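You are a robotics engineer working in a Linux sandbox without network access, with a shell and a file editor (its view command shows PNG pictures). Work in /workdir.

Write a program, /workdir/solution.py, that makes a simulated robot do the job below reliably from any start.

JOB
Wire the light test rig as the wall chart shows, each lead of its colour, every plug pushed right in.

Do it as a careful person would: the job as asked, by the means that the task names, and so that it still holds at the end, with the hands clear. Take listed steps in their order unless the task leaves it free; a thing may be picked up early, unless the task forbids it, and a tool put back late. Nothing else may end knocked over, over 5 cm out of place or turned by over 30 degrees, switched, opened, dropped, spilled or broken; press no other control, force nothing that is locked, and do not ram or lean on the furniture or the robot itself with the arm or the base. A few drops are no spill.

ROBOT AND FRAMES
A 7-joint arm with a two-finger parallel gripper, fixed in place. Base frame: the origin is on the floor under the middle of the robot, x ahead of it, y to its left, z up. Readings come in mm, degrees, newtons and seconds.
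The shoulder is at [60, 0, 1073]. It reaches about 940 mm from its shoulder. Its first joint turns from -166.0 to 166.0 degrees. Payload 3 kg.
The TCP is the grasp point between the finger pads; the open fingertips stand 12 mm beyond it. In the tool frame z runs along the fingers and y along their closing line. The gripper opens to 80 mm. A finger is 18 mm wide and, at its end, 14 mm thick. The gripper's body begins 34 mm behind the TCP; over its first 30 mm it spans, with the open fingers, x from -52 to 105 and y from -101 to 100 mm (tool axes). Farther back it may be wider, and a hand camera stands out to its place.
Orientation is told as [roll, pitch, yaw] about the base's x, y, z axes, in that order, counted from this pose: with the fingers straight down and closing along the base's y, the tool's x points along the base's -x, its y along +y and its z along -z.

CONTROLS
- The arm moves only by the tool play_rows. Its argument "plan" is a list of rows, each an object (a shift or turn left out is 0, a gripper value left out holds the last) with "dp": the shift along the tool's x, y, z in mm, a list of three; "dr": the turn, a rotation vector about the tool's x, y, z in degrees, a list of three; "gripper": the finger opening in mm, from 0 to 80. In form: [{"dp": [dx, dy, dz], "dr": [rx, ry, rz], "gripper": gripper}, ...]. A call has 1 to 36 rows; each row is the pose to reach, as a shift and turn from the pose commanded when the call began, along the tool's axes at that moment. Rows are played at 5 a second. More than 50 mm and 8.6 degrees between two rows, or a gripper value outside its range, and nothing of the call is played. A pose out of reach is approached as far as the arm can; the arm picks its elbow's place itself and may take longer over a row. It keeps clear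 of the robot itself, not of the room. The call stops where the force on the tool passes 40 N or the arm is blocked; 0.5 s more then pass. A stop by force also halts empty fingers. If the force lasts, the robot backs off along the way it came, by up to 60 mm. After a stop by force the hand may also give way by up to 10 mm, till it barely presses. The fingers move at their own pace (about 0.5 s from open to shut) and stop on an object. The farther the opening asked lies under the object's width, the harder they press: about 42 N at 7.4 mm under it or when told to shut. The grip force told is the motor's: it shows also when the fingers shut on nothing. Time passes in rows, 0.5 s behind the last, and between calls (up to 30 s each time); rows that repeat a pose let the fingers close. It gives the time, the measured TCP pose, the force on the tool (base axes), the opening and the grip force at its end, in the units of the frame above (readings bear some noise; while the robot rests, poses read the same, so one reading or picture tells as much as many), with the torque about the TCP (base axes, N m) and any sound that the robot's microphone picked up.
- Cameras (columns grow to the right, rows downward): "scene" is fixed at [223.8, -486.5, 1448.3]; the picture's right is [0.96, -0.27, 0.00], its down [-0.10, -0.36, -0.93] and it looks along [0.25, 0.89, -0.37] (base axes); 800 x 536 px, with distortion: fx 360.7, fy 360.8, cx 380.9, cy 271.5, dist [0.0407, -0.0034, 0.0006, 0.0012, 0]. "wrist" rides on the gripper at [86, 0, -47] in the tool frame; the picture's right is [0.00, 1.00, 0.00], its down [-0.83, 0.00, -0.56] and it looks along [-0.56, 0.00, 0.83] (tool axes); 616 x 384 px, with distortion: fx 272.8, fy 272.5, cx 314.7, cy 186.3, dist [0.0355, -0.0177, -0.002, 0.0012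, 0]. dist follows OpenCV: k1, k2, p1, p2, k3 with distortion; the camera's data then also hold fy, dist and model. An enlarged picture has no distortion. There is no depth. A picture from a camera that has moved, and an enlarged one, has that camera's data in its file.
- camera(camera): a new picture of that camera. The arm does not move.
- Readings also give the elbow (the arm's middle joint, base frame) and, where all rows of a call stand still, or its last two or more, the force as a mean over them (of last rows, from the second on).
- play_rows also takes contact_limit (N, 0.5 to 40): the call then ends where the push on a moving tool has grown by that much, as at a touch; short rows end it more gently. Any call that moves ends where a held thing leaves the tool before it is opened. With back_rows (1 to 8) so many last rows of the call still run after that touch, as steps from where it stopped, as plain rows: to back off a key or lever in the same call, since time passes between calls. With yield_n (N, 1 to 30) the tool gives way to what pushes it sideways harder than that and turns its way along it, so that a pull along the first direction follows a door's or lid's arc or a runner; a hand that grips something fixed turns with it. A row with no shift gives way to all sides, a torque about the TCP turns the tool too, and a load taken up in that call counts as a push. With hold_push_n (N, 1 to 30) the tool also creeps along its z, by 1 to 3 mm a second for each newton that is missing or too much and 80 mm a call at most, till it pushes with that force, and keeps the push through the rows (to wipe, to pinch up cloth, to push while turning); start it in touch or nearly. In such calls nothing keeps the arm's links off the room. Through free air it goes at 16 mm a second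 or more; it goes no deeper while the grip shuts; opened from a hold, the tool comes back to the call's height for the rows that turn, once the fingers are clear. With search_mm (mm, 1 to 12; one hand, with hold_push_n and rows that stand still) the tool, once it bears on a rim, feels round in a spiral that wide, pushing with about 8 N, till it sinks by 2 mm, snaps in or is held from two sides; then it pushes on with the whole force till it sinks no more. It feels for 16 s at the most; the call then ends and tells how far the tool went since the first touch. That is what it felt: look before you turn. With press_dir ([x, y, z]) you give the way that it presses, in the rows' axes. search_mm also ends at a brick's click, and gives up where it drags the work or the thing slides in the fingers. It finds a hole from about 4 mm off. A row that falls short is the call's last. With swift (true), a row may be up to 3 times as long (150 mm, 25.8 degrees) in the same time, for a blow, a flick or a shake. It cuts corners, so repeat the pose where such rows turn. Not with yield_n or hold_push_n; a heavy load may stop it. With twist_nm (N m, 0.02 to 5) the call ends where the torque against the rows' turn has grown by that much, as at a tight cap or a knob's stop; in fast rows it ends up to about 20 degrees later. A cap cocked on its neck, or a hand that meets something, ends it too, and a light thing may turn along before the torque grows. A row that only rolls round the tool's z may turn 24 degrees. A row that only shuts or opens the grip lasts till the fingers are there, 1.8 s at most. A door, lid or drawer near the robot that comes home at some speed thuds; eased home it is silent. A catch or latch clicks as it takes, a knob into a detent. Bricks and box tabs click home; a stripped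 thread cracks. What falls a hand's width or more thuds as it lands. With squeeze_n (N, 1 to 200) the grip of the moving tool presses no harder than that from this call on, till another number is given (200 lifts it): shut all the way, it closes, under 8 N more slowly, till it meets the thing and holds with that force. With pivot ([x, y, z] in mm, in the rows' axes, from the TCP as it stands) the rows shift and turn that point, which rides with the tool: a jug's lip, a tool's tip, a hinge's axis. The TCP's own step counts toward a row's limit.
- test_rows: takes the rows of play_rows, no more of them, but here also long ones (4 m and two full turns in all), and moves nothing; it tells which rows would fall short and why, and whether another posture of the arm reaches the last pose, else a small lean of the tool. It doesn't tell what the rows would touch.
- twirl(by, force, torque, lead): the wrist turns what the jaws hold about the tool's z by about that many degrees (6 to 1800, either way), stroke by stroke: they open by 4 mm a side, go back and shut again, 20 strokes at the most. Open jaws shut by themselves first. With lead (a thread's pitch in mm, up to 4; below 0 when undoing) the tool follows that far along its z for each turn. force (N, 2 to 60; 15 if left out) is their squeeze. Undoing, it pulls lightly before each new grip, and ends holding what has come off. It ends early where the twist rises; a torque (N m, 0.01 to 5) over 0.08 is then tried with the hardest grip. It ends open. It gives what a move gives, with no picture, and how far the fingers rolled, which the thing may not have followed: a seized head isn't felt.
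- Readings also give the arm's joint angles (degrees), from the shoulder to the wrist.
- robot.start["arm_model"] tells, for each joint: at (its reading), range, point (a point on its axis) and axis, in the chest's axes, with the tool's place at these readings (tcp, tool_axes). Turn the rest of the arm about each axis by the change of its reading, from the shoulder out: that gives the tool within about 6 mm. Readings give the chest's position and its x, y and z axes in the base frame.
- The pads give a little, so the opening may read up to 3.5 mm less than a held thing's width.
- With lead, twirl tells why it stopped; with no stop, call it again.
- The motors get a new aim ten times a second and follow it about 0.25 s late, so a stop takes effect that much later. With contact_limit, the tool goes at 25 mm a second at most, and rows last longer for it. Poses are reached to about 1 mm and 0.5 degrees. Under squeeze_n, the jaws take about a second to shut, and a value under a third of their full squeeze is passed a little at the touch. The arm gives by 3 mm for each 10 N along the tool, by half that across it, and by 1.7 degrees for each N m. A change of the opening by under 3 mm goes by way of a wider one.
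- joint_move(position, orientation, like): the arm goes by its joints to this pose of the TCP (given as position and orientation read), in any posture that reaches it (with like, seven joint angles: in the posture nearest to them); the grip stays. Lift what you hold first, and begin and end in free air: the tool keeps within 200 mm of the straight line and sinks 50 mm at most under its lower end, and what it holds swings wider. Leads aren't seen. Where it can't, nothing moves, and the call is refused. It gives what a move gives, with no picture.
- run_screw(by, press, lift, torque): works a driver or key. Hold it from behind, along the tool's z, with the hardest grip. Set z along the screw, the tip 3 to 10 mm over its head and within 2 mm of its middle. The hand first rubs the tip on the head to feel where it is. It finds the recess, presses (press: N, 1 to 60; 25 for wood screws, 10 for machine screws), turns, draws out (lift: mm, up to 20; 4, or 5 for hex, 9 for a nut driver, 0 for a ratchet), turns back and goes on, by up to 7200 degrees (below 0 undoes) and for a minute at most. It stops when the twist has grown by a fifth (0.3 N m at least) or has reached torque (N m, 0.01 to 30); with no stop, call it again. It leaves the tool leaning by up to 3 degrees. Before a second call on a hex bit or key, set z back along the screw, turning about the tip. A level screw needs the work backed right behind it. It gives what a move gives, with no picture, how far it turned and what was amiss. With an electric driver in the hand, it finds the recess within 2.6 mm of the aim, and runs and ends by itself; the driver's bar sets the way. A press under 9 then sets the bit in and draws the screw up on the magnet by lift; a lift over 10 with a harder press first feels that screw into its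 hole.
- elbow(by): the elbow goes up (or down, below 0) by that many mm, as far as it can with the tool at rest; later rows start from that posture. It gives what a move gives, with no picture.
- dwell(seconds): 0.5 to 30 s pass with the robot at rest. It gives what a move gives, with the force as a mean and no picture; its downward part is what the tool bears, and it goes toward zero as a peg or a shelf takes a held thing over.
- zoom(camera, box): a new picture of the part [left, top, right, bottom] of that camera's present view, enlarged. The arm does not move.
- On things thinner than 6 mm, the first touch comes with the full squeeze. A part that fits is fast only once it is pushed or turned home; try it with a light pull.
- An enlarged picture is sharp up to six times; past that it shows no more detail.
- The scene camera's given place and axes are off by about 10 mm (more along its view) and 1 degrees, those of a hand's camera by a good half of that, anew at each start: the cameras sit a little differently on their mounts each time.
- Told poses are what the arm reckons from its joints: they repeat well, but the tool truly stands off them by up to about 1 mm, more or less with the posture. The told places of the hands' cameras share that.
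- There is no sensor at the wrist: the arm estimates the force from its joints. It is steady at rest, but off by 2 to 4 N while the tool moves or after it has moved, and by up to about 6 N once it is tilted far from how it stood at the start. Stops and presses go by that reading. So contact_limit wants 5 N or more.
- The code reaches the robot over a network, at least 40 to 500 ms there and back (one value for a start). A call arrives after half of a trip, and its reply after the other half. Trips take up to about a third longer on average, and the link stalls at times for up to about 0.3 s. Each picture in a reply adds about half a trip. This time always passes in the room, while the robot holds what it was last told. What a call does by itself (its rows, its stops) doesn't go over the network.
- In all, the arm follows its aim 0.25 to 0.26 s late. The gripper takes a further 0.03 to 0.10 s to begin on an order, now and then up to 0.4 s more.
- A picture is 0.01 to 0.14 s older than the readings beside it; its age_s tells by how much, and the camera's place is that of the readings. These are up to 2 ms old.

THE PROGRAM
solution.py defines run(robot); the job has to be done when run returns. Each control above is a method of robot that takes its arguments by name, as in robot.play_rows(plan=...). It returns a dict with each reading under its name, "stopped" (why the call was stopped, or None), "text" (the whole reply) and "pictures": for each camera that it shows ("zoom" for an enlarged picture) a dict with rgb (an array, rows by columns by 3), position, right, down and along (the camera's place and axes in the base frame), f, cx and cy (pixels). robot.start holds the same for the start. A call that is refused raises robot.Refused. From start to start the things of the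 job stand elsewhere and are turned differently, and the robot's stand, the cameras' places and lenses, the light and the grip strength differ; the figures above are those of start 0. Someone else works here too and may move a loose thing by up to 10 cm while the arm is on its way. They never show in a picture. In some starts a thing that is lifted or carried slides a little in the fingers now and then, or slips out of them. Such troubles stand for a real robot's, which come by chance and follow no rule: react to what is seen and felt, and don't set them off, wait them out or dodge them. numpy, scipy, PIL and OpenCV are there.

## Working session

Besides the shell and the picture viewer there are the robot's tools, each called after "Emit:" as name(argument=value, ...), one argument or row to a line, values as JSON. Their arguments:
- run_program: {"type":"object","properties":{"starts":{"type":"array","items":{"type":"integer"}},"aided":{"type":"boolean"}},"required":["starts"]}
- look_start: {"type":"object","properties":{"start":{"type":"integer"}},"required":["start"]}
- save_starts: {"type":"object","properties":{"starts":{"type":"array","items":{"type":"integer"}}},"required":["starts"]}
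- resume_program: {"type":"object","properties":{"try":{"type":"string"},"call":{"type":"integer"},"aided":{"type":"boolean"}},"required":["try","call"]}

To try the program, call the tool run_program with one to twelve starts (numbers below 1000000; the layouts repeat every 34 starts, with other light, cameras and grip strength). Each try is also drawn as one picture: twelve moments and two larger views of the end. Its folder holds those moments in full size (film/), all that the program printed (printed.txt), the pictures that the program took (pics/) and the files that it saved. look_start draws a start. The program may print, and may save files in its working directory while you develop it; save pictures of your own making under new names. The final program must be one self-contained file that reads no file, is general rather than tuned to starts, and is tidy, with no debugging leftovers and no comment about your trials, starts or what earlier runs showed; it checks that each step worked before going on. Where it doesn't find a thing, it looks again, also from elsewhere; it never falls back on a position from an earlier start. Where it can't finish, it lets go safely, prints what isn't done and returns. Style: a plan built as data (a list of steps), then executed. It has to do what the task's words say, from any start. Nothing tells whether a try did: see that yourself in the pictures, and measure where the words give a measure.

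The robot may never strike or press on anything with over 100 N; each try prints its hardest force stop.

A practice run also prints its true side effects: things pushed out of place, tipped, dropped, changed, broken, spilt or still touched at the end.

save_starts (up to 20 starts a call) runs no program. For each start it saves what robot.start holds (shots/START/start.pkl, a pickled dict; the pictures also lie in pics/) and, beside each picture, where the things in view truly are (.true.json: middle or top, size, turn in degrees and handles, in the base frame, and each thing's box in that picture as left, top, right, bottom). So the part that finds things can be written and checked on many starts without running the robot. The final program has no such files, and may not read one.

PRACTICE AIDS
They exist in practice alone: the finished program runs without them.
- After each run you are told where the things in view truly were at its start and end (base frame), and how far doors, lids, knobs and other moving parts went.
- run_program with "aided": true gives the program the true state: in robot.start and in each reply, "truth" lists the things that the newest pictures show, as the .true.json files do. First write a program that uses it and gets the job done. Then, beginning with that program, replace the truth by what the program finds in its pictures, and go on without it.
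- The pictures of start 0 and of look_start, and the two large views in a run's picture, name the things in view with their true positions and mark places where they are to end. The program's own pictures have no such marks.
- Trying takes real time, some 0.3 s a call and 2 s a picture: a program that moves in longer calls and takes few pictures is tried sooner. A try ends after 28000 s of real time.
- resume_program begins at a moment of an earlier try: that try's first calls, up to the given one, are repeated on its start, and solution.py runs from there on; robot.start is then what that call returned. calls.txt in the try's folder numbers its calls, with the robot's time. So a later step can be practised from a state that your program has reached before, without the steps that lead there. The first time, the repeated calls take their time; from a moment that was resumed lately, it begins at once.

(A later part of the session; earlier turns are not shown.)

View /workdir/tmp/a.png

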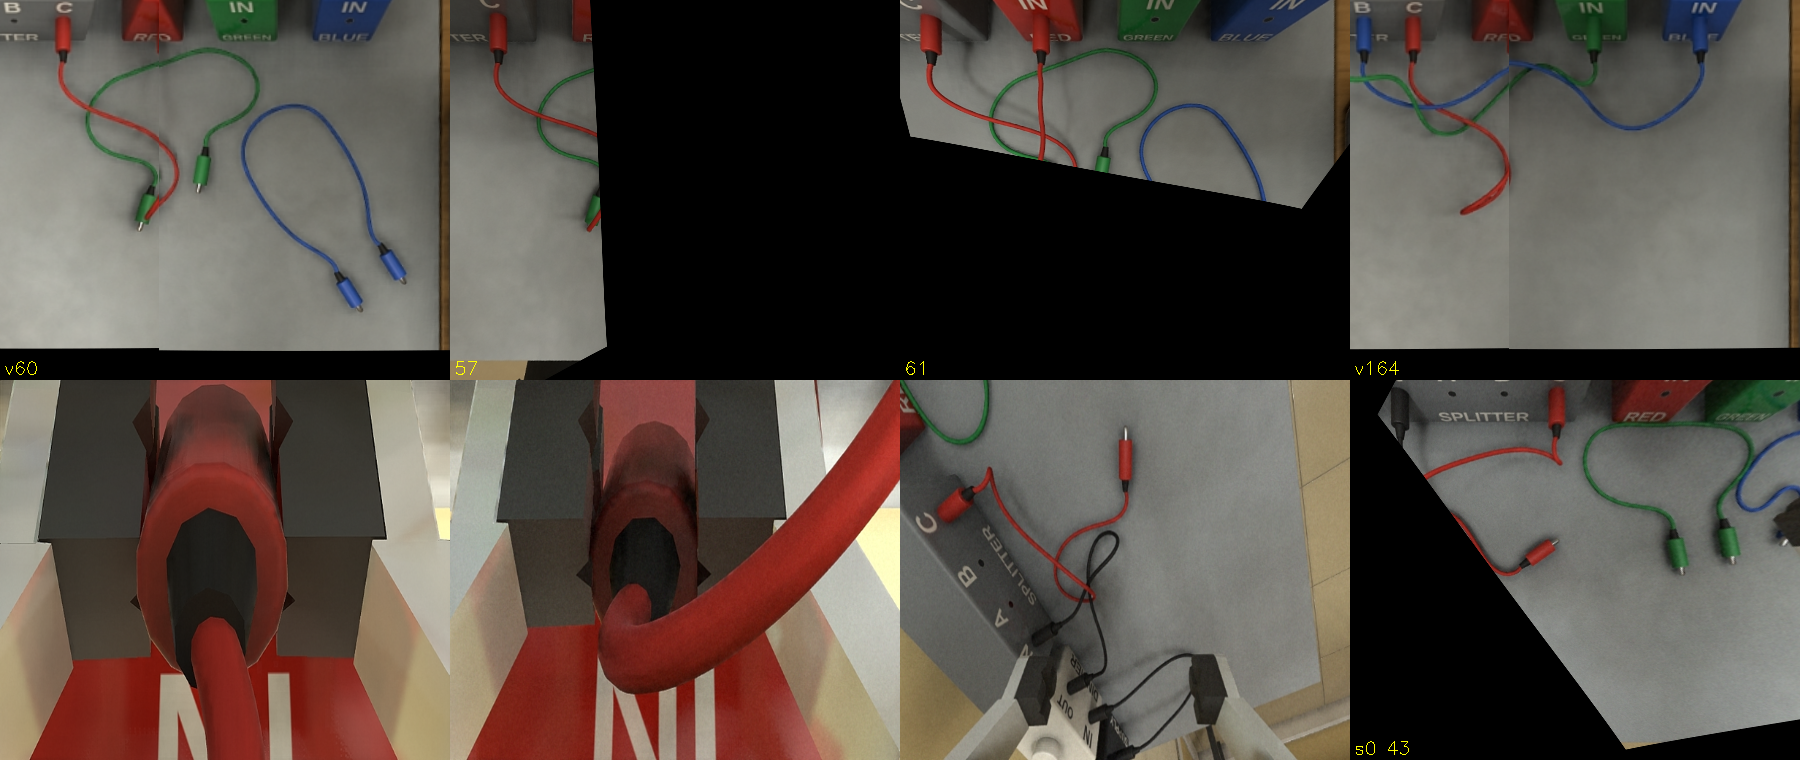

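```bash
cd /workdir && wc -l src/*.py && cat src/00_head.py src/10_arm.py src/20_view.py
```

```text
   86 src/00_head.py
   96 src/10_arm.py
   99 src/20_view.py
   84 src/30_rig.py
   41 src/35_chart.py
  246 src/40_bench.py
  177 src/50_grasp.py
  321 src/60_job.py
 1150 total
"""Wire the light test rig as its wall chart shows.

Lengths are in mm and angles in degrees. The rig frame has s along the row of boxes (to the
right), n toward the wall (0 at the boxes' fronts) and z up from the bench. A heading is the way
that a plug's tip, or the hand camera's view, points when seen from above.
"""
import itertools
from dataclasses import dataclass, replace

import cv2
import numpy as np
from scipy import ndimage, optimize
from scipy.spatial.transform import Rotation

UP = np.array([0.0, 0.0, 1.0])
COLOURS = ("red", "green", "blue", "black")

# The rig's build: places of the sockets along s, and the spans of its boxes.
SOCKETS = {"supply OUT": -340.0, "dimmer IN": -256.0, "dimmer OUT": -204.0, "splitter IN": -132.0,
           "splitter A": -88.0, "splitter B": -44.0, "splitter C": 0.0,
           "red IN": 92.0, "green IN": 187.0, "blue IN": 282.0}
SOCKET_Z = 42.0
BOX_DEPTH, WALL = 80.0, 120.0
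BENCH_LEFT, BENCH_RIGHT, BENCH_FRONT = -418, 382, -328
USUAL_BENCH_HEIGHT = 740.0
PLUG_LENGTH, PLUG_RADIUS = 48.0, 7.0
CABLE_LENGTHS = {"red": 405.0, "green": 405.0, "blue": 405.0, "black": 315.0}
CABLE_STEP = 5.0


class Trouble(Exception):
    """A step did not work."""


def bearing(heading):
    return np.array([np.cos(np.radians(heading)), np.sin(np.radians(heading)), 0.0])


def heading_of(vector):
    return float(np.degrees(np.arctan2(vector[1], vector[0])))


def wrap(angle):
    return (angle + 180.0) % 360.0 - 180.0


def unit(vector):
    return vector / np.linalg.norm(vector, axis=-1, keepdims=True)


def disc(radius):
    reach = int(np.ceil(radius))
    y, x = np.mgrid[-reach:reach + 1, -reach:reach + 1]
    return (np.hypot(x, y) <= radius).astype(np.uint8)


def corners(low, high):
    return np.array(list(itertools.product(*zip(low, high))), float)


@dataclass
class Frame:
    """An upright frame: s to the right of its heading, n along it, z up."""
    origin: np.ndarray
    heading: float

    @property
    def axes(self):
        return np.array([bearing(self.heading - 90), bearing(self.heading), UP])

    def world(self, s, n, z):
        return self.origin + np.stack(np.broadcast_arrays(s, n, z), -1) @ self.axes

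    def local(self, points):
        return (np.asarray(points) - self.origin) @ self.axes.T

    def at(self, spots, z):
        return self.world(np.real(spots), np.imag(spots), z)

    def heading_of(self, way):
        return self.heading + float(np.angle(way / 1j, deg=True))

    def spot_of(self, points):
        return self.local(points) @ (1, 1j, 0)


# ---------------------------------------------------------------- the arm

TOOL_DOWN = np.diag([-1.0, 1.0, -1.0])


@dataclass
class Pose:
    """A pose of the hand. With a lean above 0 the fingers point ahead and the camera is low.

    The heading is not wrapped, so that the difference of two poses tells which way to turn.
    """
    place: np.ndarray
    heading: float
    lean: float = 0.0

    @property
    def axes(self):
        return Rotation.from_euler("ZY", [self.heading, -self.lean], degrees=True).as_matrix() @ TOOL_DOWN

    def shifted(self, by):
        return Pose(self.place + by, self.heading, self.lean)

    def toward(self, other, step=40.0, turn=7.0):
        """The poses on the straight way to another one."""
        shift, swing, tilt = other.place - self.place, other.heading - self.heading, other.lean - self.lean
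        count = int(np.ceil(max(np.linalg.norm(shift) / step, np.hypot(swing, tilt) / turn, 1)))
        return [Pose(self.place + shift * t, self.heading + swing * t, self.lean + tilt * t)
                for t in np.arange(1, count + 1) / count]


class Arm:
    """Moves the hand through poses and keeps the newest readings."""

    def __init__(self, robot):
        self.robot = robot
        model = robot.start["arm_model"]
        self.shoulder = np.array(robot.start["chest position"]) + model["point"][0]
        self.joint_range = np.array(model["range"])
        self.take(robot.start)

    def take(self, reply):
        self.reply = reply
        self.joints = np.array(reply["joint angles"], float)
        self.width = float(reply["gripper_width"])
        self.force = np.array(reply.get("mean force", reply["ft_force"]), float)
        self.axes = Rotation.from_euler("xyz", reply["orientation"], degrees=True).as_matrix() @ TOOL_DOWN
        place, ahead = np.array(reply["position"], float), heading_of(self.axes[:, 1]) - 90
        wound = self.azimuth(place) - self.joints[4] * np.cos(np.radians(self.joints[5])) - self.joints[6]
        lean = np.degrees(np.arctan2(self.axes[:, 2] @ bearing(ahead), -self.axes[2, 2]))
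        self.pose = Pose(place, wound + wrap(ahead - wound), float(lean))
        return reply

    def azimuth(self, place):
        return heading_of(place - self.shoulder)

    def rows(self, poses):
        return [{"dp": (self.axes.T @ (pose.place - self.pose.place)).tolist(),
                 "dr": Rotation.from_matrix(self.axes.T @ pose.axes).as_rotvec(degrees=True).tolist()}
                for pose in poses]

    def play(self, rows, **options):
        return self.take(self.robot.play_rows(plan=rows, **options))

    def move(self, *waypoints, opening=None, step=40.0, turn=7.0, **options):
        """Go through the waypoints and settle; tells whether the last one was reached."""
        poses = []
        for before, after in zip((self.pose,) + waypoints, waypoints):
            poses += before.toward(after, step, turn)
        while poses:
            swing = np.cumsum(np.abs(np.diff([self.pose.heading] + [pose.heading for pose in poses])))
            count = min(34, int(np.sum(swing < 165)))
            part, poses = poses[:count], poses[count:]
            rows = self.rows(part if poses else part + part[-1:] * 2)
            if opening is not None:
                rows[0]["gripper"] = opening
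            stopped = self.play(rows, **options)["stopped"]
            if stopped or np.linalg.norm(self.pose.place - part[-1].place) > 4 \
                    or abs(self.pose.heading - part[-1].heading) > 2.5:
                return False
        return True

    def go(self, *waypoints, **options):
        if not self.move(*waypoints, **options):
            raise Trouble("the hand did not get where it was sent")

    def grip(self, opening):
        self.play([{"gripper": opening}] * 4)
        return self.width

    def raise_elbow(self):
        """Bring an elbow that has swung aside back over the arm."""
        aside = (np.array(self.reply["elbow"]) - self.shoulder) @ bearing(self.azimuth(self.pose.place) + 90)
        if abs(aside) > 70:
            self.take(self.robot.elbow(by=200))


# ---------------------------------------------------------------- pictures

class View:
    """A picture with its camera. `mount` corrects the camera's told place and axes."""

    def __init__(self, picture, mount=None, hand=None):
        self.rgb, self.hand = np.asarray(picture["rgb"]), hand
        self.told_place = np.array(picture["position"], float)
        self.told_axes = Rotation.from_matrix([picture["right"], picture["down"], picture["along"]]).as_matrix()
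        self.focal = np.array([picture["f"], picture.get("fy", picture["f"])], float)
        self.centre = np.array([picture["cx"], picture["cy"]], float)
        self.distortion = np.array(picture.get("dist", np.zeros(5)), float)
        self.correct(np.zeros(6) if mount is None else mount)

    def correct(self, mount):
        self.place = self.told_place + mount[:3] @ self.told_axes
        self.axes = Rotation.from_rotvec(mount[3:], degrees=True).as_matrix() @ self.told_axes

    def pixel(self, points):
        seen = (np.asarray(points, float) - self.place) @ self.axes.T
        x, y = np.moveaxis(np.clip(seen[..., :2] / np.maximum(seen[..., 2:], 1.0), -1.8, 1.8), -1, 0)
        k1, k2, p1, p2, k3 = self.distortion
        r = x * x + y * y
        gain = 1 + r * (k1 + r * (k2 + r * k3))
        bent = np.stack([x * gain + 2 * p1 * x * y + p2 * (r + 2 * x * x),
                         y * gain + 2 * p2 * x * y + p1 * (r + 2 * y * y)], -1)
        return bent * self.focal + self.centre

    def ray(self, pixels):
        bent = (np.asarray(pixels, float) - self.centre) / self.focal
        flat = cv2.undistortPoints(bent.reshape(-1, 1, 2), np.eye(3), self.distortion).reshape(bent.shape)
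        return unit(np.concatenate([flat, np.ones_like(flat[..., :1])], -1) @ self.axes)

    def at_height(self, pixels, height):
        ray = self.ray(pixels)
        return self.place + ray * ((height - self.place[2]) / ray[..., 2:])

    def sample(self, points, image=None):
        """The picture's values at a 2-D grid of points."""
        pixels = self.pixel(points).astype(np.float32)
        return cv2.remap(self.rgb if image is None else image, pixels[..., 0], pixels[..., 1], cv2.INTER_LINEAR)

    def outline(self, *solids):
        """A mask of the pixels that convex solids, given by their corners, cover."""
        mask = np.zeros(self.rgb.shape[:2], np.uint8)
        for solid in solids:
            cv2.fillConvexPoly(mask, cv2.convexHull(np.round(self.pixel(solid)).astype(np.int32)), 1)
        return mask

    def unhidden(self):
        """A mask of the pixels that the fingers leave free."""
        place, axes, width = self.hand
        finger = np.vstack([corners((-12, width / 2 - 3, -6), (12, width / 2 + 18, 16)),
                            corners((-13, width / 2 - 3, -45), (13, width / 2 + 32, -30))])
        mask = 1 - self.outline(*(place + finger * (1, side, 1) @ axes.T for side in (1, -1)))
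        mask[[0, 1, -2, -1]] = mask[:, [0, 1, -2, -1]] = 0
        return mask


class Eye:
    """The hand camera."""

    def __init__(self, arm):
        self.arm, self.mount = arm, np.zeros(6)
        self.lens = arm.robot.start["pictures"]["wrist"]
        view = View(self.lens)
        self.seat = arm.axes.T @ (view.place - arm.pose.place), view.axes @ arm.axes

    def view_of(self, picture):
        return View(picture, self.mount, (self.arm.pose.place, self.arm.axes, self.arm.width))

    def look(self):
        return self.view_of(self.arm.robot.camera(camera="wrist")["pictures"]["wrist"])

    def zoom(self, points):
        """An enlarged picture of the part of the view that holds the points."""
        right, down, along = self.seat[1] @ self.arm.axes.T
        place = self.arm.pose.place + self.arm.axes @ self.seat[0]
        now = self.view_of({**self.lens, "position": place, "right": right, "down": down, "along": along})
        size, pixels = np.array(now.rgb.shape[1::-1]), now.pixel(points)
        span = size * np.clip(np.max(np.ptp(pixels, axis=0) / size), 1 / 6, 1)
        low = np.clip((pixels.min(0) + pixels.max(0) - span) / 2, 0, size - span)
        box = [int(value) for value in (*low, *(low + span))]
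        return self.view_of(self.arm.robot.zoom(camera="wrist", box=box)["pictures"]["zoom"])

    def pose_for(self, place, heading, tilt):
        """The hand's pose that puts the camera there, looking `tilt` ahead of straight down."""
        along = self.seat[1][2]
        pose = Pose(place, heading, tilt - np.degrees(np.arctan2(-along[0], along[2])))
        return pose.shifted(-pose.axes @ self.seat[0])


def tints(rgb):
    """How purely red, green and blue each pixel is."""
    rgb = rgb.astype(np.float32)
    return np.stack([(rgb[..., i] - np.maximum(rgb[..., i - 1], rgb[..., i - 2])) / (rgb[..., i] + 15)
                     for i in range(3)], -1)
```

```bash
cd /workdir && cat src/60_job.py
```

```text
# ---------------------------------------------------------------- the job

SEATED_OUT = 12.5                     # how far a seated plug's middle stands before the boxes
PLUG_WIDTHS, CABLE_WIDTHS = (11.0, 14.2), (0.8, 6.0)
CARRY_Z, CLEAR_Z = 115.0, 165.0
SHIFT_COST, STUCK_COST = 1.5, 40.0
MOVES_PER_LEAD, ROUNDS = 8, 3

# Places of the hand camera in the rig frame, with its turn from the rig's heading and its tilt.
SOCKET_LOOKS = [(120, -170, 215, 0, 44), (-130, -170, 215, 0, 44), (-290, -170, 215, -40, 42),
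                (-100, -150, 225, -40, 25), (170, -150, 225, 40, 25), (-60, -150, 215, 40, 42)]
CHART_LOOKS = [(-40, -190, 330, 0, 66), (0, -210, 290, 0, 74), (-90, -220, 340, 0, 64)]
BENCH_LOOKS = [(-260, -178, 365, 0, 12), (-20, -178, 365, 0, 12), (220, -178, 365, 0, 12)]


class Crowded(Trouble):
    """Something lies under or between the fingers."""


@dataclass
class Move:
    """One plug's way toward its goal. Its cable ends at the anchor; its lead's sockets lie `span` apart."""
    plug: Plug
    goal: Plug
    anchor: complex
    span: float = 0.0
    swing: float = 0.0
    cost: float = 0.0
    grasp: Grasp = None
    plugs_in: bool = False


class Wiring:
    def __init__(self, robot):
        self.robot, self.arm = robot, Arm(robot)
        self.eye = Eye(self.arm)
        self.rig = self.survey = self.held = None
        self.sockets, self.sightings, self.leads, self.twins = dict(SOCKETS), [], [], Twins()
        self.ends, self.filled, self.fresh = {}, set(), False

    # ---- looking

    def look_from(self, s, n, z, turn, tilt):
        self.arm.go(self.eye.pose_for(self.rig.world(s, n, z), self.rig.heading + turn, tilt), opening=80)
        self.arm.raise_elbow()
        return self.eye.look()

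    def room_views(self):
        yield from (View(picture) for picture in self.robot.start["pictures"].values())
        for azimuth in (70, 25, -20, -65):
            place = self.arm.shoulder + 380 * bearing(azimuth) + 80 * UP
            self.arm.go(self.eye.pose_for(place, azimuth, 45))
            yield self.eye.look()
            yield View(self.robot.camera(camera="scene")["pictures"]["scene"])

    def find_rig(self):
        for view in self.room_views():
            for self.rig in rig_guesses(view, self.arm.shoulder)[:1]:
                closer = rig_guesses(self.look_from(SOCKETS["green IN"], -230, 340, 0, 40), self.arm.shoulder)
                if closer:
                    self.rig = replace(closer[0], heading=wrap(closer[0].heading))
                    return
        raise Trouble("the rig is not to be seen")

    def fit_rig(self, height, doubt):
        level = replace(self.rig, origin=np.r_[self.rig.origin[:2], height])
        self.rig, self.sockets, self.eye.mount, misfit = adjust(self.sightings, level, self.eye.mount, doubt)
        return misfit

    def find_sockets(self):
        for look in SOCKET_LOOKS * 2:
            view = self.look_from(*look)
            marks = socket_marks(view, self.rig, 25 if self.sightings else 60)
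            if len(marks) >= 4:
                self.sightings.append((view, marks))
                misfit = self.fit_rig(USUAL_BENCH_HEIGHT, 5)
                if misfit > 1:
                    self.sightings.clear()
                if len(self.sightings) == len(SOCKET_LOOKS):
                    return
        if len(self.sightings) < 3:
            raise Trouble("the sockets are not to be made out")

    def read_chart(self):
        for look in CHART_LOOKS:
            self.leads = sorted(charted_leads(self.look_from(*look), self.rig),
                                key=lambda lead: SOCKETS[lead.sockets[1]])
            if self.leads:
                return
        raise Trouble("the chart is not to be read")

    def look_over_bench(self, aside=0.0):
        near = self.rig.spot_of(self.arm.pose.place).real
        looks = BENCH_LOOKS if near < BENCH_LOOKS[1][0] else BENCH_LOOKS[::-1]
        seats = [self.seated(lead.colour, socket) for lead in self.leads for socket in lead.sockets
                 if socket in self.filled]
        self.survey = Survey([TopView(self.look_from(s + aside, *rest), self.rig) for s, *rest in looks], seats)
        for colour in {lead.colour for lead in self.leads}:
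            self.sort_ends([lead for lead in self.leads if lead.colour == colour])
        self.fresh = True

    def sort_ends(self, leads):
        """Share the plugs of one colour out among the chart's leads of that colour."""
        ends = [plug for plug in self.survey.inserted + self.survey.loose
                if plug.colour == leads[0].colour][:2 * len(leads)]
        groups = [ends] * len(leads)
        if len(leads) == 2 and ends:
            groups = self.twins.pairs(ends, self.survey.top_over(np.mean([end.spot for end in ends])))
            groups.sort(key=lambda group: sum(end.spot.real / len(group) for end in group))
        shares = [dict(zip(leads, order)) for order in itertools.permutations(groups)]
        self.ends.update(min(shares, key=lambda share: sum(end.socket not in (None, *lead.sockets)
                                                           for lead in leads for end in share[lead])))

    def feel_bench(self):
        """Touch a free spot of the bench: its height settles those of the plugs and the sockets."""
        self.look_over_bench()
        spots = np.add.outer(np.arange(-250, 200, 10.0), 1j * np.arange(BENCH_FRONT + 35, -100, 10.0)).ravel()
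        spot = spots[np.argmax(np.minimum(self.survey.read(self.survey.room, spots), 70) - np.abs(spots + 150j) / 20)]
        touch = Pose(self.rig.at(spot, FINGER_REACH), self.rig.heading)
        self.arm.go(touch.shifted(100 * UP), touch.shifted(10 * UP), opening=20)
        reached = self.arm.move(touch.shifted(-8 * UP), step=1.2, contact_limit=6)
        height = self.arm.pose.place[2] - FINGER_REACH
        self.arm.go(touch.shifted(100 * UP))
        if reached or abs(height - self.rig.origin[2]) > 6:
            raise Trouble("the bench was not felt where it was seen")
        self.fit_rig(height, 0.1)
        self.look_over_bench()

    # ---- choosing

    def seated(self, colour, socket):
        """A plug as it stands when pushed right into a socket."""
        return Plug(colour, complex(self.sockets[socket], -SEATED_OUT), 1j, socket=socket)

    def is_home(self, lead, plug):
        return plug.socket in lead.sockets and plug.spot.imag > -SEATED_OUT - 4

    def is_wired(self, lead):
        return sum(self.is_home(lead, plug) for plug in self.ends[lead]) == 2

    def handiest_order(self):
        """The order in which the wired leads are least likely to lie on plugs that are still to be taken."""
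        def threat(lead, later):
            left, right = (self.seated(lead.colour, socket).tail for socket in lead.sockets)
            span = abs(right - left)
            spots = np.array([plug.spot for plug in self.ends[later]], complex) - (left + right) / 2
            bight = np.hypot(spots.real / (span / 2 + 15), spots.imag / (0.42 * np.sqrt(CABLE_LENGTHS[lead.colour] ** 2 - span ** 2)))
            return np.clip(1 - np.abs(spots) * (1 - 1 / bight) / 70, 0, 1).sum()

        return min(itertools.permutations(self.leads),
                   key=lambda order: sum(threat(*pair) for pair in itertools.combinations(order, 2)))

    def planner(self, survey=None):
        return Planner(self.arm, self.rig, survey or self.survey, self.survey.inserted)

    def rate(self, planner, move, shifts, crowded):
        """Settle a move's grasp. The more often the lead has been shifted, the tighter a grasp may be."""
        swing = natural_swing(move.plug, move.goal.spot - 40j, move.anchor)
        shift_cost = SHIFT_COST * (1 + shifts)
        direct = None if crowded else planner.for_plugging(move.plug, swing, 1 + move.span / 100)
        options = [(direct.cost, direct, True) if direct else (STUCK_COST, None, False)]
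        if not direct or direct.cost > shift_cost:
            shift = planner.for_shifting(move.plug, swing, crowded)
            options += [(shift_cost + shift.cost, shift, False)] if shift else []
        cost, grasp, plugs_in = min(options, key=lambda option: option[0])
        return replace(move, cost=cost, swing=swing, grasp=grasp, plugs_in=plugs_in)

    def choose_move(self, lead, shifts, crowded):
        """The next move: a plug that sits amiss comes out first, then the lead's plugs go toward their sockets."""
        for other in self.leads:
            for plug in self.ends[other]:
                if plug.socket and not self.is_home(other, plug):
                    plug.spot = complex(self.sockets[plug.socket], min(plug.spot.imag, -SEATED_OUT))
                    return Move(plug, plug, plug.tail, grasp=Grasp(plug, 1, PLUGGING_LEAN, PLUGGING_ALONG, gap=4.0))
        planner, ends, options = self.planner(), self.ends[lead], []
        goals = [self.seated(lead.colour, socket) for socket in lead.sockets]
        span = abs(goals[1].spot - goals[0].spot)
        for plug, (goal, other) in itertools.product(ends, itertools.permutations(goals)):
            mate = next((end for end in ends if end is not plug), other)
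            if plug.socket or mate.socket == goal.socket:
                continue
            move, later = self.rate(planner, Move(plug, goal, mate.tail, span), shifts, crowded), 0.6
            stretch = abs(mate.tail - goal.tail)
            if not mate.socket and stretch < CABLE_LENGTHS[lead.colour] - 50:
                later = min(self.rate(planner, Move(mate, other, goal.tail, span), 0, False).cost, 5)
            options.append((move.cost + 0.8 * later + stretch / 2000, move))
        if not options:
            raise Trouble("a plug is not to be seen")
        return min(options, key=lambda option: option[0])[1]

    def look_closer(self, move, shifts, crowded):
        """Look at the plug from right above, with the wrist already wound, and settle the move."""
        plug, heading = move.plug, self.planner().pose(move.grasp).heading
        self.arm.go(self.eye.pose_for(self.rig.at(move.grasp.piece.spot - 18 * move.grasp.way, 225), heading, 26),
                    opening=70)
        top = TopView(self.eye.look(), self.rig)
        seen = top.fit(plug.colour, plug.spot)
        if seen.likeness < 0.7 or abs(seen.spot - plug.spot) > 12 or abs(seen.way - plug.way) > 0.4:
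            raise Trouble("the plug no longer lies where it was seen")
        plug.spot, plug.way = seen.spot, seen.way
        planner = self.planner(Survey([top], []))
        return planner, self.rate(planner, move, shifts, crowded)

    # ---- handling

    def rise(self):
        """Take the hand up from whatever it is near."""
        _, n, z = self.rig.local(self.arm.pose.place)
        if z < CLEAR_Z - 5:
            back = -self.rig.axes[1] * np.clip(n + 50, 0, 30)
            self.arm.go(self.arm.pose.shifted(back + 45 * UP), self.arm.pose.shifted(back + (CLEAR_Z - z) * UP))

    def pick(self, planner, grasp):
        """Grip a plug or its cable and raise it a little. Fingers that meet a cable stay just above it."""
        pose = planner.pose(grasp)
        self.arm.go(pose.shifted(130 * UP), pose.shifted(24 * UP), opening=grasp.opening, step=30)
        self.arm.move(pose, step=3, contact_limit=7)
        short = self.arm.pose.place[2] - pose.place[2]
        if short > 1.5:
            if short > 4 or grasp.on_cable:
                raise Crowded("a finger came down on something")
            grasp, pose = replace(grasp, lift=grasp.lift + short + 0.5), pose.shifted((short + 0.5) * UP)
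            self.arm.go(pose)
        width, (least, most) = self.arm.grip(0), CABLE_WIDTHS if grasp.on_cable else PLUG_WIDTHS
        if not least < width < most:
            self.arm.grip(grasp.opening)
            raise Trouble("the fingers closed on nothing") if width < 1 else Crowded("the fingers closed on something else")
        self.held, out = grasp, planner.way_out(grasp)
        start = pose if grasp.plug.socket else pose.shifted(2 * UP)
        self.arm.go(start, start.shifted(out), start.shifted(out + 30 * UP), step=5 if grasp.plug.socket else 12)

    def carry(self, goal, move):
        """Turn the held plug over the open bench, with slack in its cable, and bring it over a pose."""
        def within_reach(spot):
            reach = max(CABLE_LENGTHS[move.plug.colour] - 100, abs(there - move.anchor))
            return move.anchor + (spot - move.anchor) * min(1, reach / abs(spot - move.anchor))

        start = self.arm.pose
        here, there = (self.rig.spot_of(pose.place) for pose in (start, goal))
        middle = within_reach(complex((here + there).real / 2, min((here + there).imag / 2, -170)))
        self.arm.go(replace(start, place=self.rig.at(within_reach(here), CARRY_Z)),
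                    Pose(self.rig.at(middle, CARRY_Z), start.heading + 0.7 * (goal.heading - start.heading), goal.lean),
                    replace(goal, place=self.rig.at(there, CARRY_Z)), step=25)
        if not self.held.on_cable and self.arm.width < PLUG_WIDTHS[0]:
            raise Trouble("the plug slipped in the fingers")

    def lay_down(self, move):
        planner, grasp = self.planner(), self.held
        swing = move.swing - (self.arm.pose.heading - planner.pose(grasp).heading) - grasp.skew
        laid = planner.resting_place(grasp, self.arm.pose.heading, swing, move.goal.spot, move.anchor) or grasp
        pose = planner.pose(laid)
        self.twins.note(move.plug, laid.plug)
        self.carry(pose, move)
        self.arm.go(pose.shifted(20 * UP), step=25)
        self.arm.move(pose.shifted(0.5 * UP), step=3, contact_limit=7)
        self.let_go()

    def let_go(self):
        self.arm.grip(2 * PLUG_RADIUS + 10)
        self.held = None
        self.rise()

    def insert(self, move):
        inward, home = self.rig.axes[1], self.planner().pose(self.held.holding(move.goal))
        self.carry(home.shifted(-65 * inward), move)
        self.arm.go(home.shifted(-35 * inward + 20 * UP), home.shifted(-22 * inward), step=15)
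        self.arm.move(home.shifted(4 * inward), step=2.5, contact_limit=6)
        heard = self.arm.reply.get("heard", "")
        reply = self.arm.play([{}] * 10, hold_push_n=20, search_mm=5, press_dir=(self.arm.axes.T @ inward).tolist())
        if "snap" not in heard + reply.get("heard", ""):
            self.arm.go(home.shifted(-45 * inward), step=10)
            raise Trouble("the plug did not snap in")
        self.filled.add(move.goal.socket)
        self.twins.note(move.plug, move.goal)
        self.let_go()

    def wire(self, lead):
        """Move the lead's plugs until both are seen in their sockets."""
        shifts, trouble = 0, None
        for count in range(MOVES_PER_LEAD + 1):
            move, crowded = None, isinstance(trouble, Crowded)
            try:
                if not self.fresh:
                    self.look_over_bench(aside=(35, 0, -35)[count % 3] if trouble else 0)
                if self.is_wired(lead) or count == MOVES_PER_LEAD:
                    break
                self.fresh = False
                planner, move = self.planner(), self.choose_move(lead, shifts, crowded)
                if move.grasp and not move.plug.socket:
                    planner, move = self.look_closer(move, shifts, crowded)
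                if not move.grasp:
                    raise Trouble("the hand has no room at the plug")
                self.pick(planner, move.grasp)
                self.insert(move) if move.plugs_in else self.lay_down(move)
                shifts, trouble = 0 if move.plugs_in else shifts + 1, None
            except Trouble as error:
                trouble = error
                print(f"{lead}: {error}; looking again")
                self.recover(move)

    def recover(self, move):
        if self.held and self.arm.width > 2:
            try:
                return self.lay_down(move)
            except Trouble:
                pass
        if self.held:
            self.twins.note(move.plug, None)
        self.let_go() if self.held else self.rise()


def run(robot):
    job = Wiring(robot)
    job.find_rig()
    job.find_sockets()
    job.read_chart()
    job.feel_bench()
    for lead in job.handiest_order() * ROUNDS:
        job.wire(lead)
    print("not done:", [str(lead) for lead in job.leads if not job.is_wired(lead)])
    return job
```

```bash
cd /workdir && cat src/50_grasp.py; cat dev/build.sh dev/debug.py dev/extra1.py
```

```text
# ---------------------------------------------------------------- choosing grasps

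FINGER_REACH, FINGER_WIDTH, FINGER_THICKNESS = 12.0, 18.0, 14.0
PLUGGING_LEAN = 16.0                  # keeps the hand off the bulbs and the camera off the bench
PLUGGING_ALONG = -6.0                 # the fingers hold the rear of the plug's body
WRIST_RANGE = (-108.0, 198.0)         # the hand's headings, counted from the arm's own direction


def lattice(low, high, pitch=14.0):
    return np.array(list(itertools.product(*(np.linspace(a, b, int((b - a) / pitch) + 2)
                                             for a, b in zip(low, high)))))


# The hand in tool axes: its body, the block on its front, the camera and the wrist.
HAND = np.vstack([lattice((-28, -101, -100), (28, 101, -34)), lattice((-52, -16, -77), (-29, 16, -43)),
                  lattice((30, -18, -75), (105, 18, -43)), lattice((-50, -50, -270), (50, 50, -100), 40)])
FINGER = np.vstack([corners((-9, 0, -10), (9, FINGER_THICKNESS, FINGER_REACH)), corners((-10, 0, -34), (10, 26, -25))])

# What stands about, in the rig frame: the boxes, the knob, the bulbs, the wall and what adjoins the bench.
FIXTURES = [((-378, 0, 0), (315, WALL, 77)), ((-250, 20, 0), (-210, 60, 90)), ((72, 20, 0), (302, 60, 142)),
            ((-900, WALL, 0), (900, WALL + 200, 900)), ((BENCH_RIGHT + 6, -500, 0), (900, WALL, 100))]


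@dataclass
class Grasp:
    """How the hand is put on a plug. Facing 1 has the camera over the cable, -1 over the tip.

    `along` is the place gripped, in the plug's own plane; behind its tail that is a piece of its cable,
    which runs the way `bend`.
    """
    plug: Plug
    facing: int
    lean: float
    along: complex
    aside: float = 0.0
    skew: float = 0.0
    gap: float = 6.0
    bend: complex = 1.0
    lift: float = 0.7
    cost: float = 0.0

    @property
    def on_cable(self):
        return abs(self.along) > PLUG_LENGTH / 2

    @property
    def piece(self):
        """What comes between the fingers."""
        if not self.on_cable:
            return self.plug
        return Plug(self.plug.colour, self.plug.spot + self.plug.way * self.along, self.plug.way * self.bend)

    @property
    def opening(self):
        skew, radius = np.radians(abs(self.skew)), 3.0 if self.on_cable else PLUG_RADIUS
        return 2 * radius / np.cos(skew) + FINGER_WIDTH * np.tan(skew) + 2 * (self.gap + abs(self.aside))

    @property
    def height(self):
        """The TCP's height over the bench."""
        lean = np.radians(abs(self.lean))
        over_axis = FINGER_REACH * np.cos(lean) + FINGER_WIDTH / 2 * np.sin(lean) + self.lift - PLUG_RADIUS
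        return over_axis + (SOCKET_Z if self.plug.socket else PLUG_RADIUS)

    @property
    def way(self):
        return self.piece.way * self.facing * np.exp(1j * np.radians(self.skew))

    @property
    def spot(self):
        return self.plug.spot + self.plug.way * self.along + 1j * self.way * self.aside

    def holding(self, plug):
        """The same hold once the fingers have lined the plug up, with the plug somewhere else."""
        return replace(self, plug=plug, aside=0.0, skew=0.0, gap=5.0)


def natural_swing(plug, goal, anchor):
    """The turn that points a plug at the boxes without ever pointing it back along its own lead."""
    direct = np.angle(1j / plug.way, deg=True)
    now, then = plug.spot - anchor, goal - anchor
    swing = np.angle(then / now, deg=True) + np.angle(1j / then, deg=True) - np.angle(plug.way / now, deg=True)
    return float(direct if abs(direct) < 100 else swing)


class Planner:
    """Finds grasps and resting places that the wrist can reach and that leave the hand clear."""

    def __init__(self, arm, rig, survey, inserted):
        self.arm, self.rig, self.survey = arm, rig, survey
        self.blocks = np.array(FIXTURES + [((plug.spot.real - 8, -42, 30), (plug.spot.real + 8, 0, 51))
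                                           for plug in inserted], float)

    def pose(self, grasp):
        """The hand's pose for a grasp, with the heading as the wrist would wind to it."""
        place = self.rig.at(grasp.spot, grasp.height)
        middle = self.arm.azimuth(place) + np.mean(WRIST_RANGE)
        return Pose(place, middle + wrap(self.rig.heading_of(grasp.way) - middle), grasp.lean)

    def clear(self, pose, opening):
        finger = FINGER + (0, opening / 2, 0)
        points = self.rig.local(pose.place + np.vstack([HAND, finger, finger * (1, -1, 1)]) @ pose.axes.T)[:, None]
        return np.maximum(self.blocks[:, 0] - points, points - self.blocks[:, 1]).max(-1).min() > 4

    def feasible(self, grasp, spare=0.0):
        pose = self.pose(grasp)
        winding = pose.heading - self.arm.azimuth(pose.place)
        return WRIST_RANGE[0] + spare <= winding <= WRIST_RANGE[1] - spare and self.clear(pose, grasp.opening)

    def in_the_way(self, grasp):
        """The area of other things that the fingers would land on or sweep up."""
        reach = grasp.opening / 2 + FINGER_THICKNESS + 1
        zone = np.add.outer(np.arange(-12, 13, 1.5), 1j * np.arange(-reach, reach, 1.5))
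        return 1.5 ** 2 * self.survey.foreign(grasp.piece, grasp.spot + grasp.way * zone)

    def way_out(self, grasp):
        """The shift that draws a plug's tip from its socket, or from under a cable, before it is lifted."""
        back = -bearing(self.rig.heading_of(grasp.plug.way))
        if grasp.plug.socket:
            return 40 * back
        zone = np.add.outer(np.arange(12, 30.0), 1j * np.arange(-13, 14.0))
        if self.survey.foreign(grasp.plug, grasp.plug.spot + grasp.plug.way * zone) < 10:
            return np.zeros(3)
        return back * next((far for far in (30, 20, 10) if self.clear(self.pose(grasp).shifted(far * back), 14)), 0)

    def best(self, grasps, extra):
        """The cheapest feasible one of some grasps, or None."""
        rated = [replace(grasp, cost=extra(grasp) + (abs(grasp.skew) + abs(grasp.aside)) / 30 + (6 - grasp.gap) / 20)
                 for grasp in grasps if grasp.opening <= 80]
        return next((grasp for grasp in sorted(rated, key=lambda grasp: grasp.cost) if self.feasible(grasp)), None)

    def for_plugging(self, plug, swing, curl_cost):
        def extra(grasp):
            curls = abs(self.rig.heading - self.pose(grasp).heading - swing) > 180
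            return self.in_the_way(grasp) / 7 + curl_cost * curls

        return self.best((Grasp(plug, 1, PLUGGING_LEAN, PLUGGING_ALONG, aside, skew, gap) for aside, skew, gap in
                          itertools.product((0, -8, 8, -16, 16), (0, -10, 10, -20, 20), (6, 3))), extra)

    def for_shifting(self, plug, swing, by_cable):
        """A grasp, on the plug or on its cable, to lay the plug somewhere handier."""
        def extra(grasp):
            pose = self.pose(grasp)
            end = pose.heading + swing - self.arm.azimuth(pose.place)
            short = max(WRIST_RANGE[0] - end, end - WRIST_RANGE[1], 0)
            return self.in_the_way(grasp) / 7 + (1 + abs(grasp.along) / 80 if grasp.on_cable else abs(grasp.along) / 30) \
                + max(short - 75, 0) / 20

        *_, (courses, _, _) = self.survey.top_over(plug.spot).follow(plug, 130)
        course = (courses[0] - plug.spot) / plug.way
        grasps = [Grasp(plug, facing, 0.0, course[i], 0, skew, 4.0, np.exp(1j * np.angle(course[i - 1] - course[i + 1])))
                  for facing, i, skew in itertools.product((1, -1), range(3, len(course) - 3, 2), (0, -25, 25, -50, 50))
                  if abs(course[i]) > 36]
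        if not by_cable:
            grasps += [Grasp(plug, facing, 0.0, along, aside, skew, 4.5) for facing, along, aside, skew in
                       itertools.product((1, -1), (0, -7, 7, 14), (0, -14, 14, -27, 27), (0, -15, 15, -30, 30))]
        return self.best(grasps, extra)

    def resting_place(self, grasp, heading, swing, goal, anchor):
        """Where to lay a held plug so that it can be taken up for plugging; `swing` is its turn to come."""
        options = []
        spots = np.add.outer(np.arange(BENCH_LEFT + 60, BENCH_RIGHT - 110, 15.0),
                             1j * np.arange(BENCH_FRONT + 60, -90, 15.0)).ravel()
        costs = np.maximum(40 - self.survey.read(self.survey.room, spots), 0) / 12 \
            + np.abs(spots - grasp.plug.spot) / 200 + np.abs(spots - goal) / 400 + np.maximum(-200 - spots.imag, 0) / 50 \
            + np.maximum(np.abs(spots - anchor) - CABLE_LENGTHS[grasp.plug.colour] + 100, 0) / 15 \
            + np.maximum(70 - np.abs(spots - anchor), 0) / 25
        for left in np.arange(0, abs(swing) + 15, 15.0) * np.sign(swing):
            options += [(cost + abs(abs(left) - 45) / 120, spot, left) for cost, spot in zip(costs, spots)]
        for _, spot, left in sorted(options, key=lambda option: option[0]):
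            laid = grasp.holding(Plug(grasp.plug.colour, spot, 1j * np.exp(-1j * np.radians(left))))
            if abs(self.pose(laid).heading - heading - (swing - left)) < 90 and self.feasible(laid) \
                    and self.feasible(Grasp(laid.plug, 1, PLUGGING_LEAN, PLUGGING_ALONG), 20):
                return laid
        return None


#!/bin/bash
cd /workdir
if [ "$1" = clean ]; then cat src/*.py > solution.py; else
(cat src/*.py; python - "$1" <<'P'
import sys
print(open('dev/debug.py').read().replace('EXTRA',open(sys.argv[1]).read() if sys.argv[1] else ''))
P
) > solution.py; fi
python -m py_compile solution.py && wc -l solution.py


import pickle, functools, time, traceback
_run=run; LOG=open('log.txt','w'); REC=dict(views=[],events=[]); CTX=dict(job=None,stack=[])
def log(*a):
    print(*a,file=LOG); LOG.flush()
def _c(z): return f"({z.real:.0f},{z.imag:.0f})"
def _plug(p): return f"{p.colour[0] if p.colour!='black' else 'k'}{_c(p.spot)}@{np.angle(p.way/1j,deg=True):.0f}"
def _truth(job,truth):
    out=[]
    for t in truth or []:
        if 'plug' in t['name']:
            s,n,z=job.rig.local(t['centre']); out.append((t['name'].split()[0],round(float(s),1),round(float(n),1),round(float(z),1),round(wrap(t['yaw']+90-job.rig.heading)),t.get('tilt')))
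    return out
class Spy:
    def __init__(s,robot): s.r=robot; s.start=robot.start; s.Refused=robot.Refused; s.k=0; s.truth=None
    def __getattr__(s,name):
        def call(**kw):
            r=getattr(s.r,name)(**kw); s.k+=1; job=CTX['job']
            if 'truth' in r and r.get('pictures'): s.truth=r['truth']
            if name not in('camera','zoom') and job and job.rig:
                p=job.rig.local(r['position']); opts={k:v for k,v in kw.items() if k not in('plan','press_dir')}
                f=np.array(r.get('mean force',r['ft_force']))@job.rig.axes.T
                extra={k:v for k,v in r.items() if k in('heard','the tool went since the first touch')}
                log(f"   #{s.k} t{r['clock']:.0f} {'/'.join(CTX['stack'][1:])} {name[:4]}{len(kw.get('plan',[]))} {opts or ''} at {p[0]:.1f},{p[1]:.1f},{p[2]:.1f} w{r['gripper_width']:.1f} f{np.round(f)} q{np.round(r['joint angles']).astype(int)}",r['stopped'] or '',extra or '')
                if kw.get('hold_push_n'): log('      TEXT',r['text'].replace('\n',' | '))
            return r
        return call
def traced(cls,name,after=None,before=None):
    f=getattr(cls,name)
    @functools.wraps(f)
    def g(self,*a,**k):
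        CTX['job']=self; CTX['stack'].append(name)
        try:
            if before: before(self,*a)
            r=f(self,*a,**k)
            if after: after(self,r,*a)
            return r
        except Trouble as e:
            log('TROUBLE in',name,e); raise
        finally: CTX['stack'].pop()
    setattr(cls,name,g)
_vo=Eye.view_of
def _view_of(self,picture):
    v=_vo(self,picture); job=CTX['job']
    if picture.get('rgb') is not self.lens['rgb']:
        d=dict(v.__dict__); d['rgb']=cv2.imencode('.png',v.rgb)[1]
        REC['views'].append(dict(view=d,stack=list(CTX['stack']),k=job.robot.k,rig=job.rig and (job.rig.origin,job.rig.heading),seated=list(job.filled),sockets=dict(job.sockets),truth=job.robot.truth,held=job.held and {**job.held.__dict__,'plug':job.held.plug.__dict__}))
    return v
Eye.view_of=_view_of
def _check(job):
    T=[t for t in job.robot.truth or [] if 'black' in t['name']]
    return ''
def a_survey(job,r,*a): log(f"SURVEY v{len(REC['views'])-1}",*[_plug(p)+f":{p.likeness:.2f}" for p in sorted(job.survey.loose,key=lambda p:p.spot.real)],'| IN',*[f"{p.socket[:3]}{p.socket[-2:]}:{p.likeness:.1f},{p.spot.imag+12.5:.0f}" for p in job.survey.inserted],'| TW',*[round(g[0]-job.twins.guesses[0][0]) for g in job.twins.guesses[1:]],_check(job))
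def a_move(job,m,lead,*a):
    g=m.grasp; log('MOVE',m.goal.socket,'PLUG' if m.plugs_in else 'SHIFT',f"cost {m.cost:.2f} swing {m.swing:.0f}",g and f'{_plug(g.plug)} f{g.facing} {_c(complex(g.along))} a{g.aside} k{g.skew} g{g.gap}')
for n in ('find_rig','find_sockets','read_chart','wire','pick','carry','lay_down','let_go','insert','recover','rise','inspect','tug','check_seat','check_hold'):
    if hasattr(Wiring,n): traced(Wiring,n)
traced(Wiring,'handiest_order',lambda job,r:log('NOTE order',[l.sockets[1] for l in r]))
traced(Wiring,'feel_bench',lambda job,r:log('RIG',job.rig,job.eye.mount.round(2)))
traced(Wiring,'look_over_bench',a_survey); traced(Wiring,'choose_move',a_move); traced(Wiring,'look_closer',lambda job,r,*a:(LOG.write(f'  v{len(REC["views"])-1} '),a_move(job,r[1],None)))
EXTRA
def run(robot):
    try: _run(Spy(robot))
    except Exception: log(traceback.format_exc()); print(traceback.format_exc())
    finally:
        job=CTX['job']; REC['rig']=(job.rig.origin,job.rig.heading); REC['sockets']=job.sockets
        pickle.dump(REC,open('rec.pkl','wb'))
_mv=Arm.move
def _move(self,*w,**k):
    job=CTX['job']
    if CTX['stack'][-1:]==['insert'] and k.get('contact_limit'):
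        job.eye.view_of(job.robot.zoom(camera='wrist',box=[234,284,394,384])['pictures']['zoom'])
        tcp=job.rig.local(self.pose.place)
        log(f'   HELD v{len(REC["views"])-1}',[(t[4:],np.round(np.array(t[1:4])-tcp,1).tolist()) for t in _truth(job,job.robot.truth) if np.linalg.norm(np.array(t[1:4])-tcp)<25])
    return _mv(self,*w,**k)
Arm.move=_move
```

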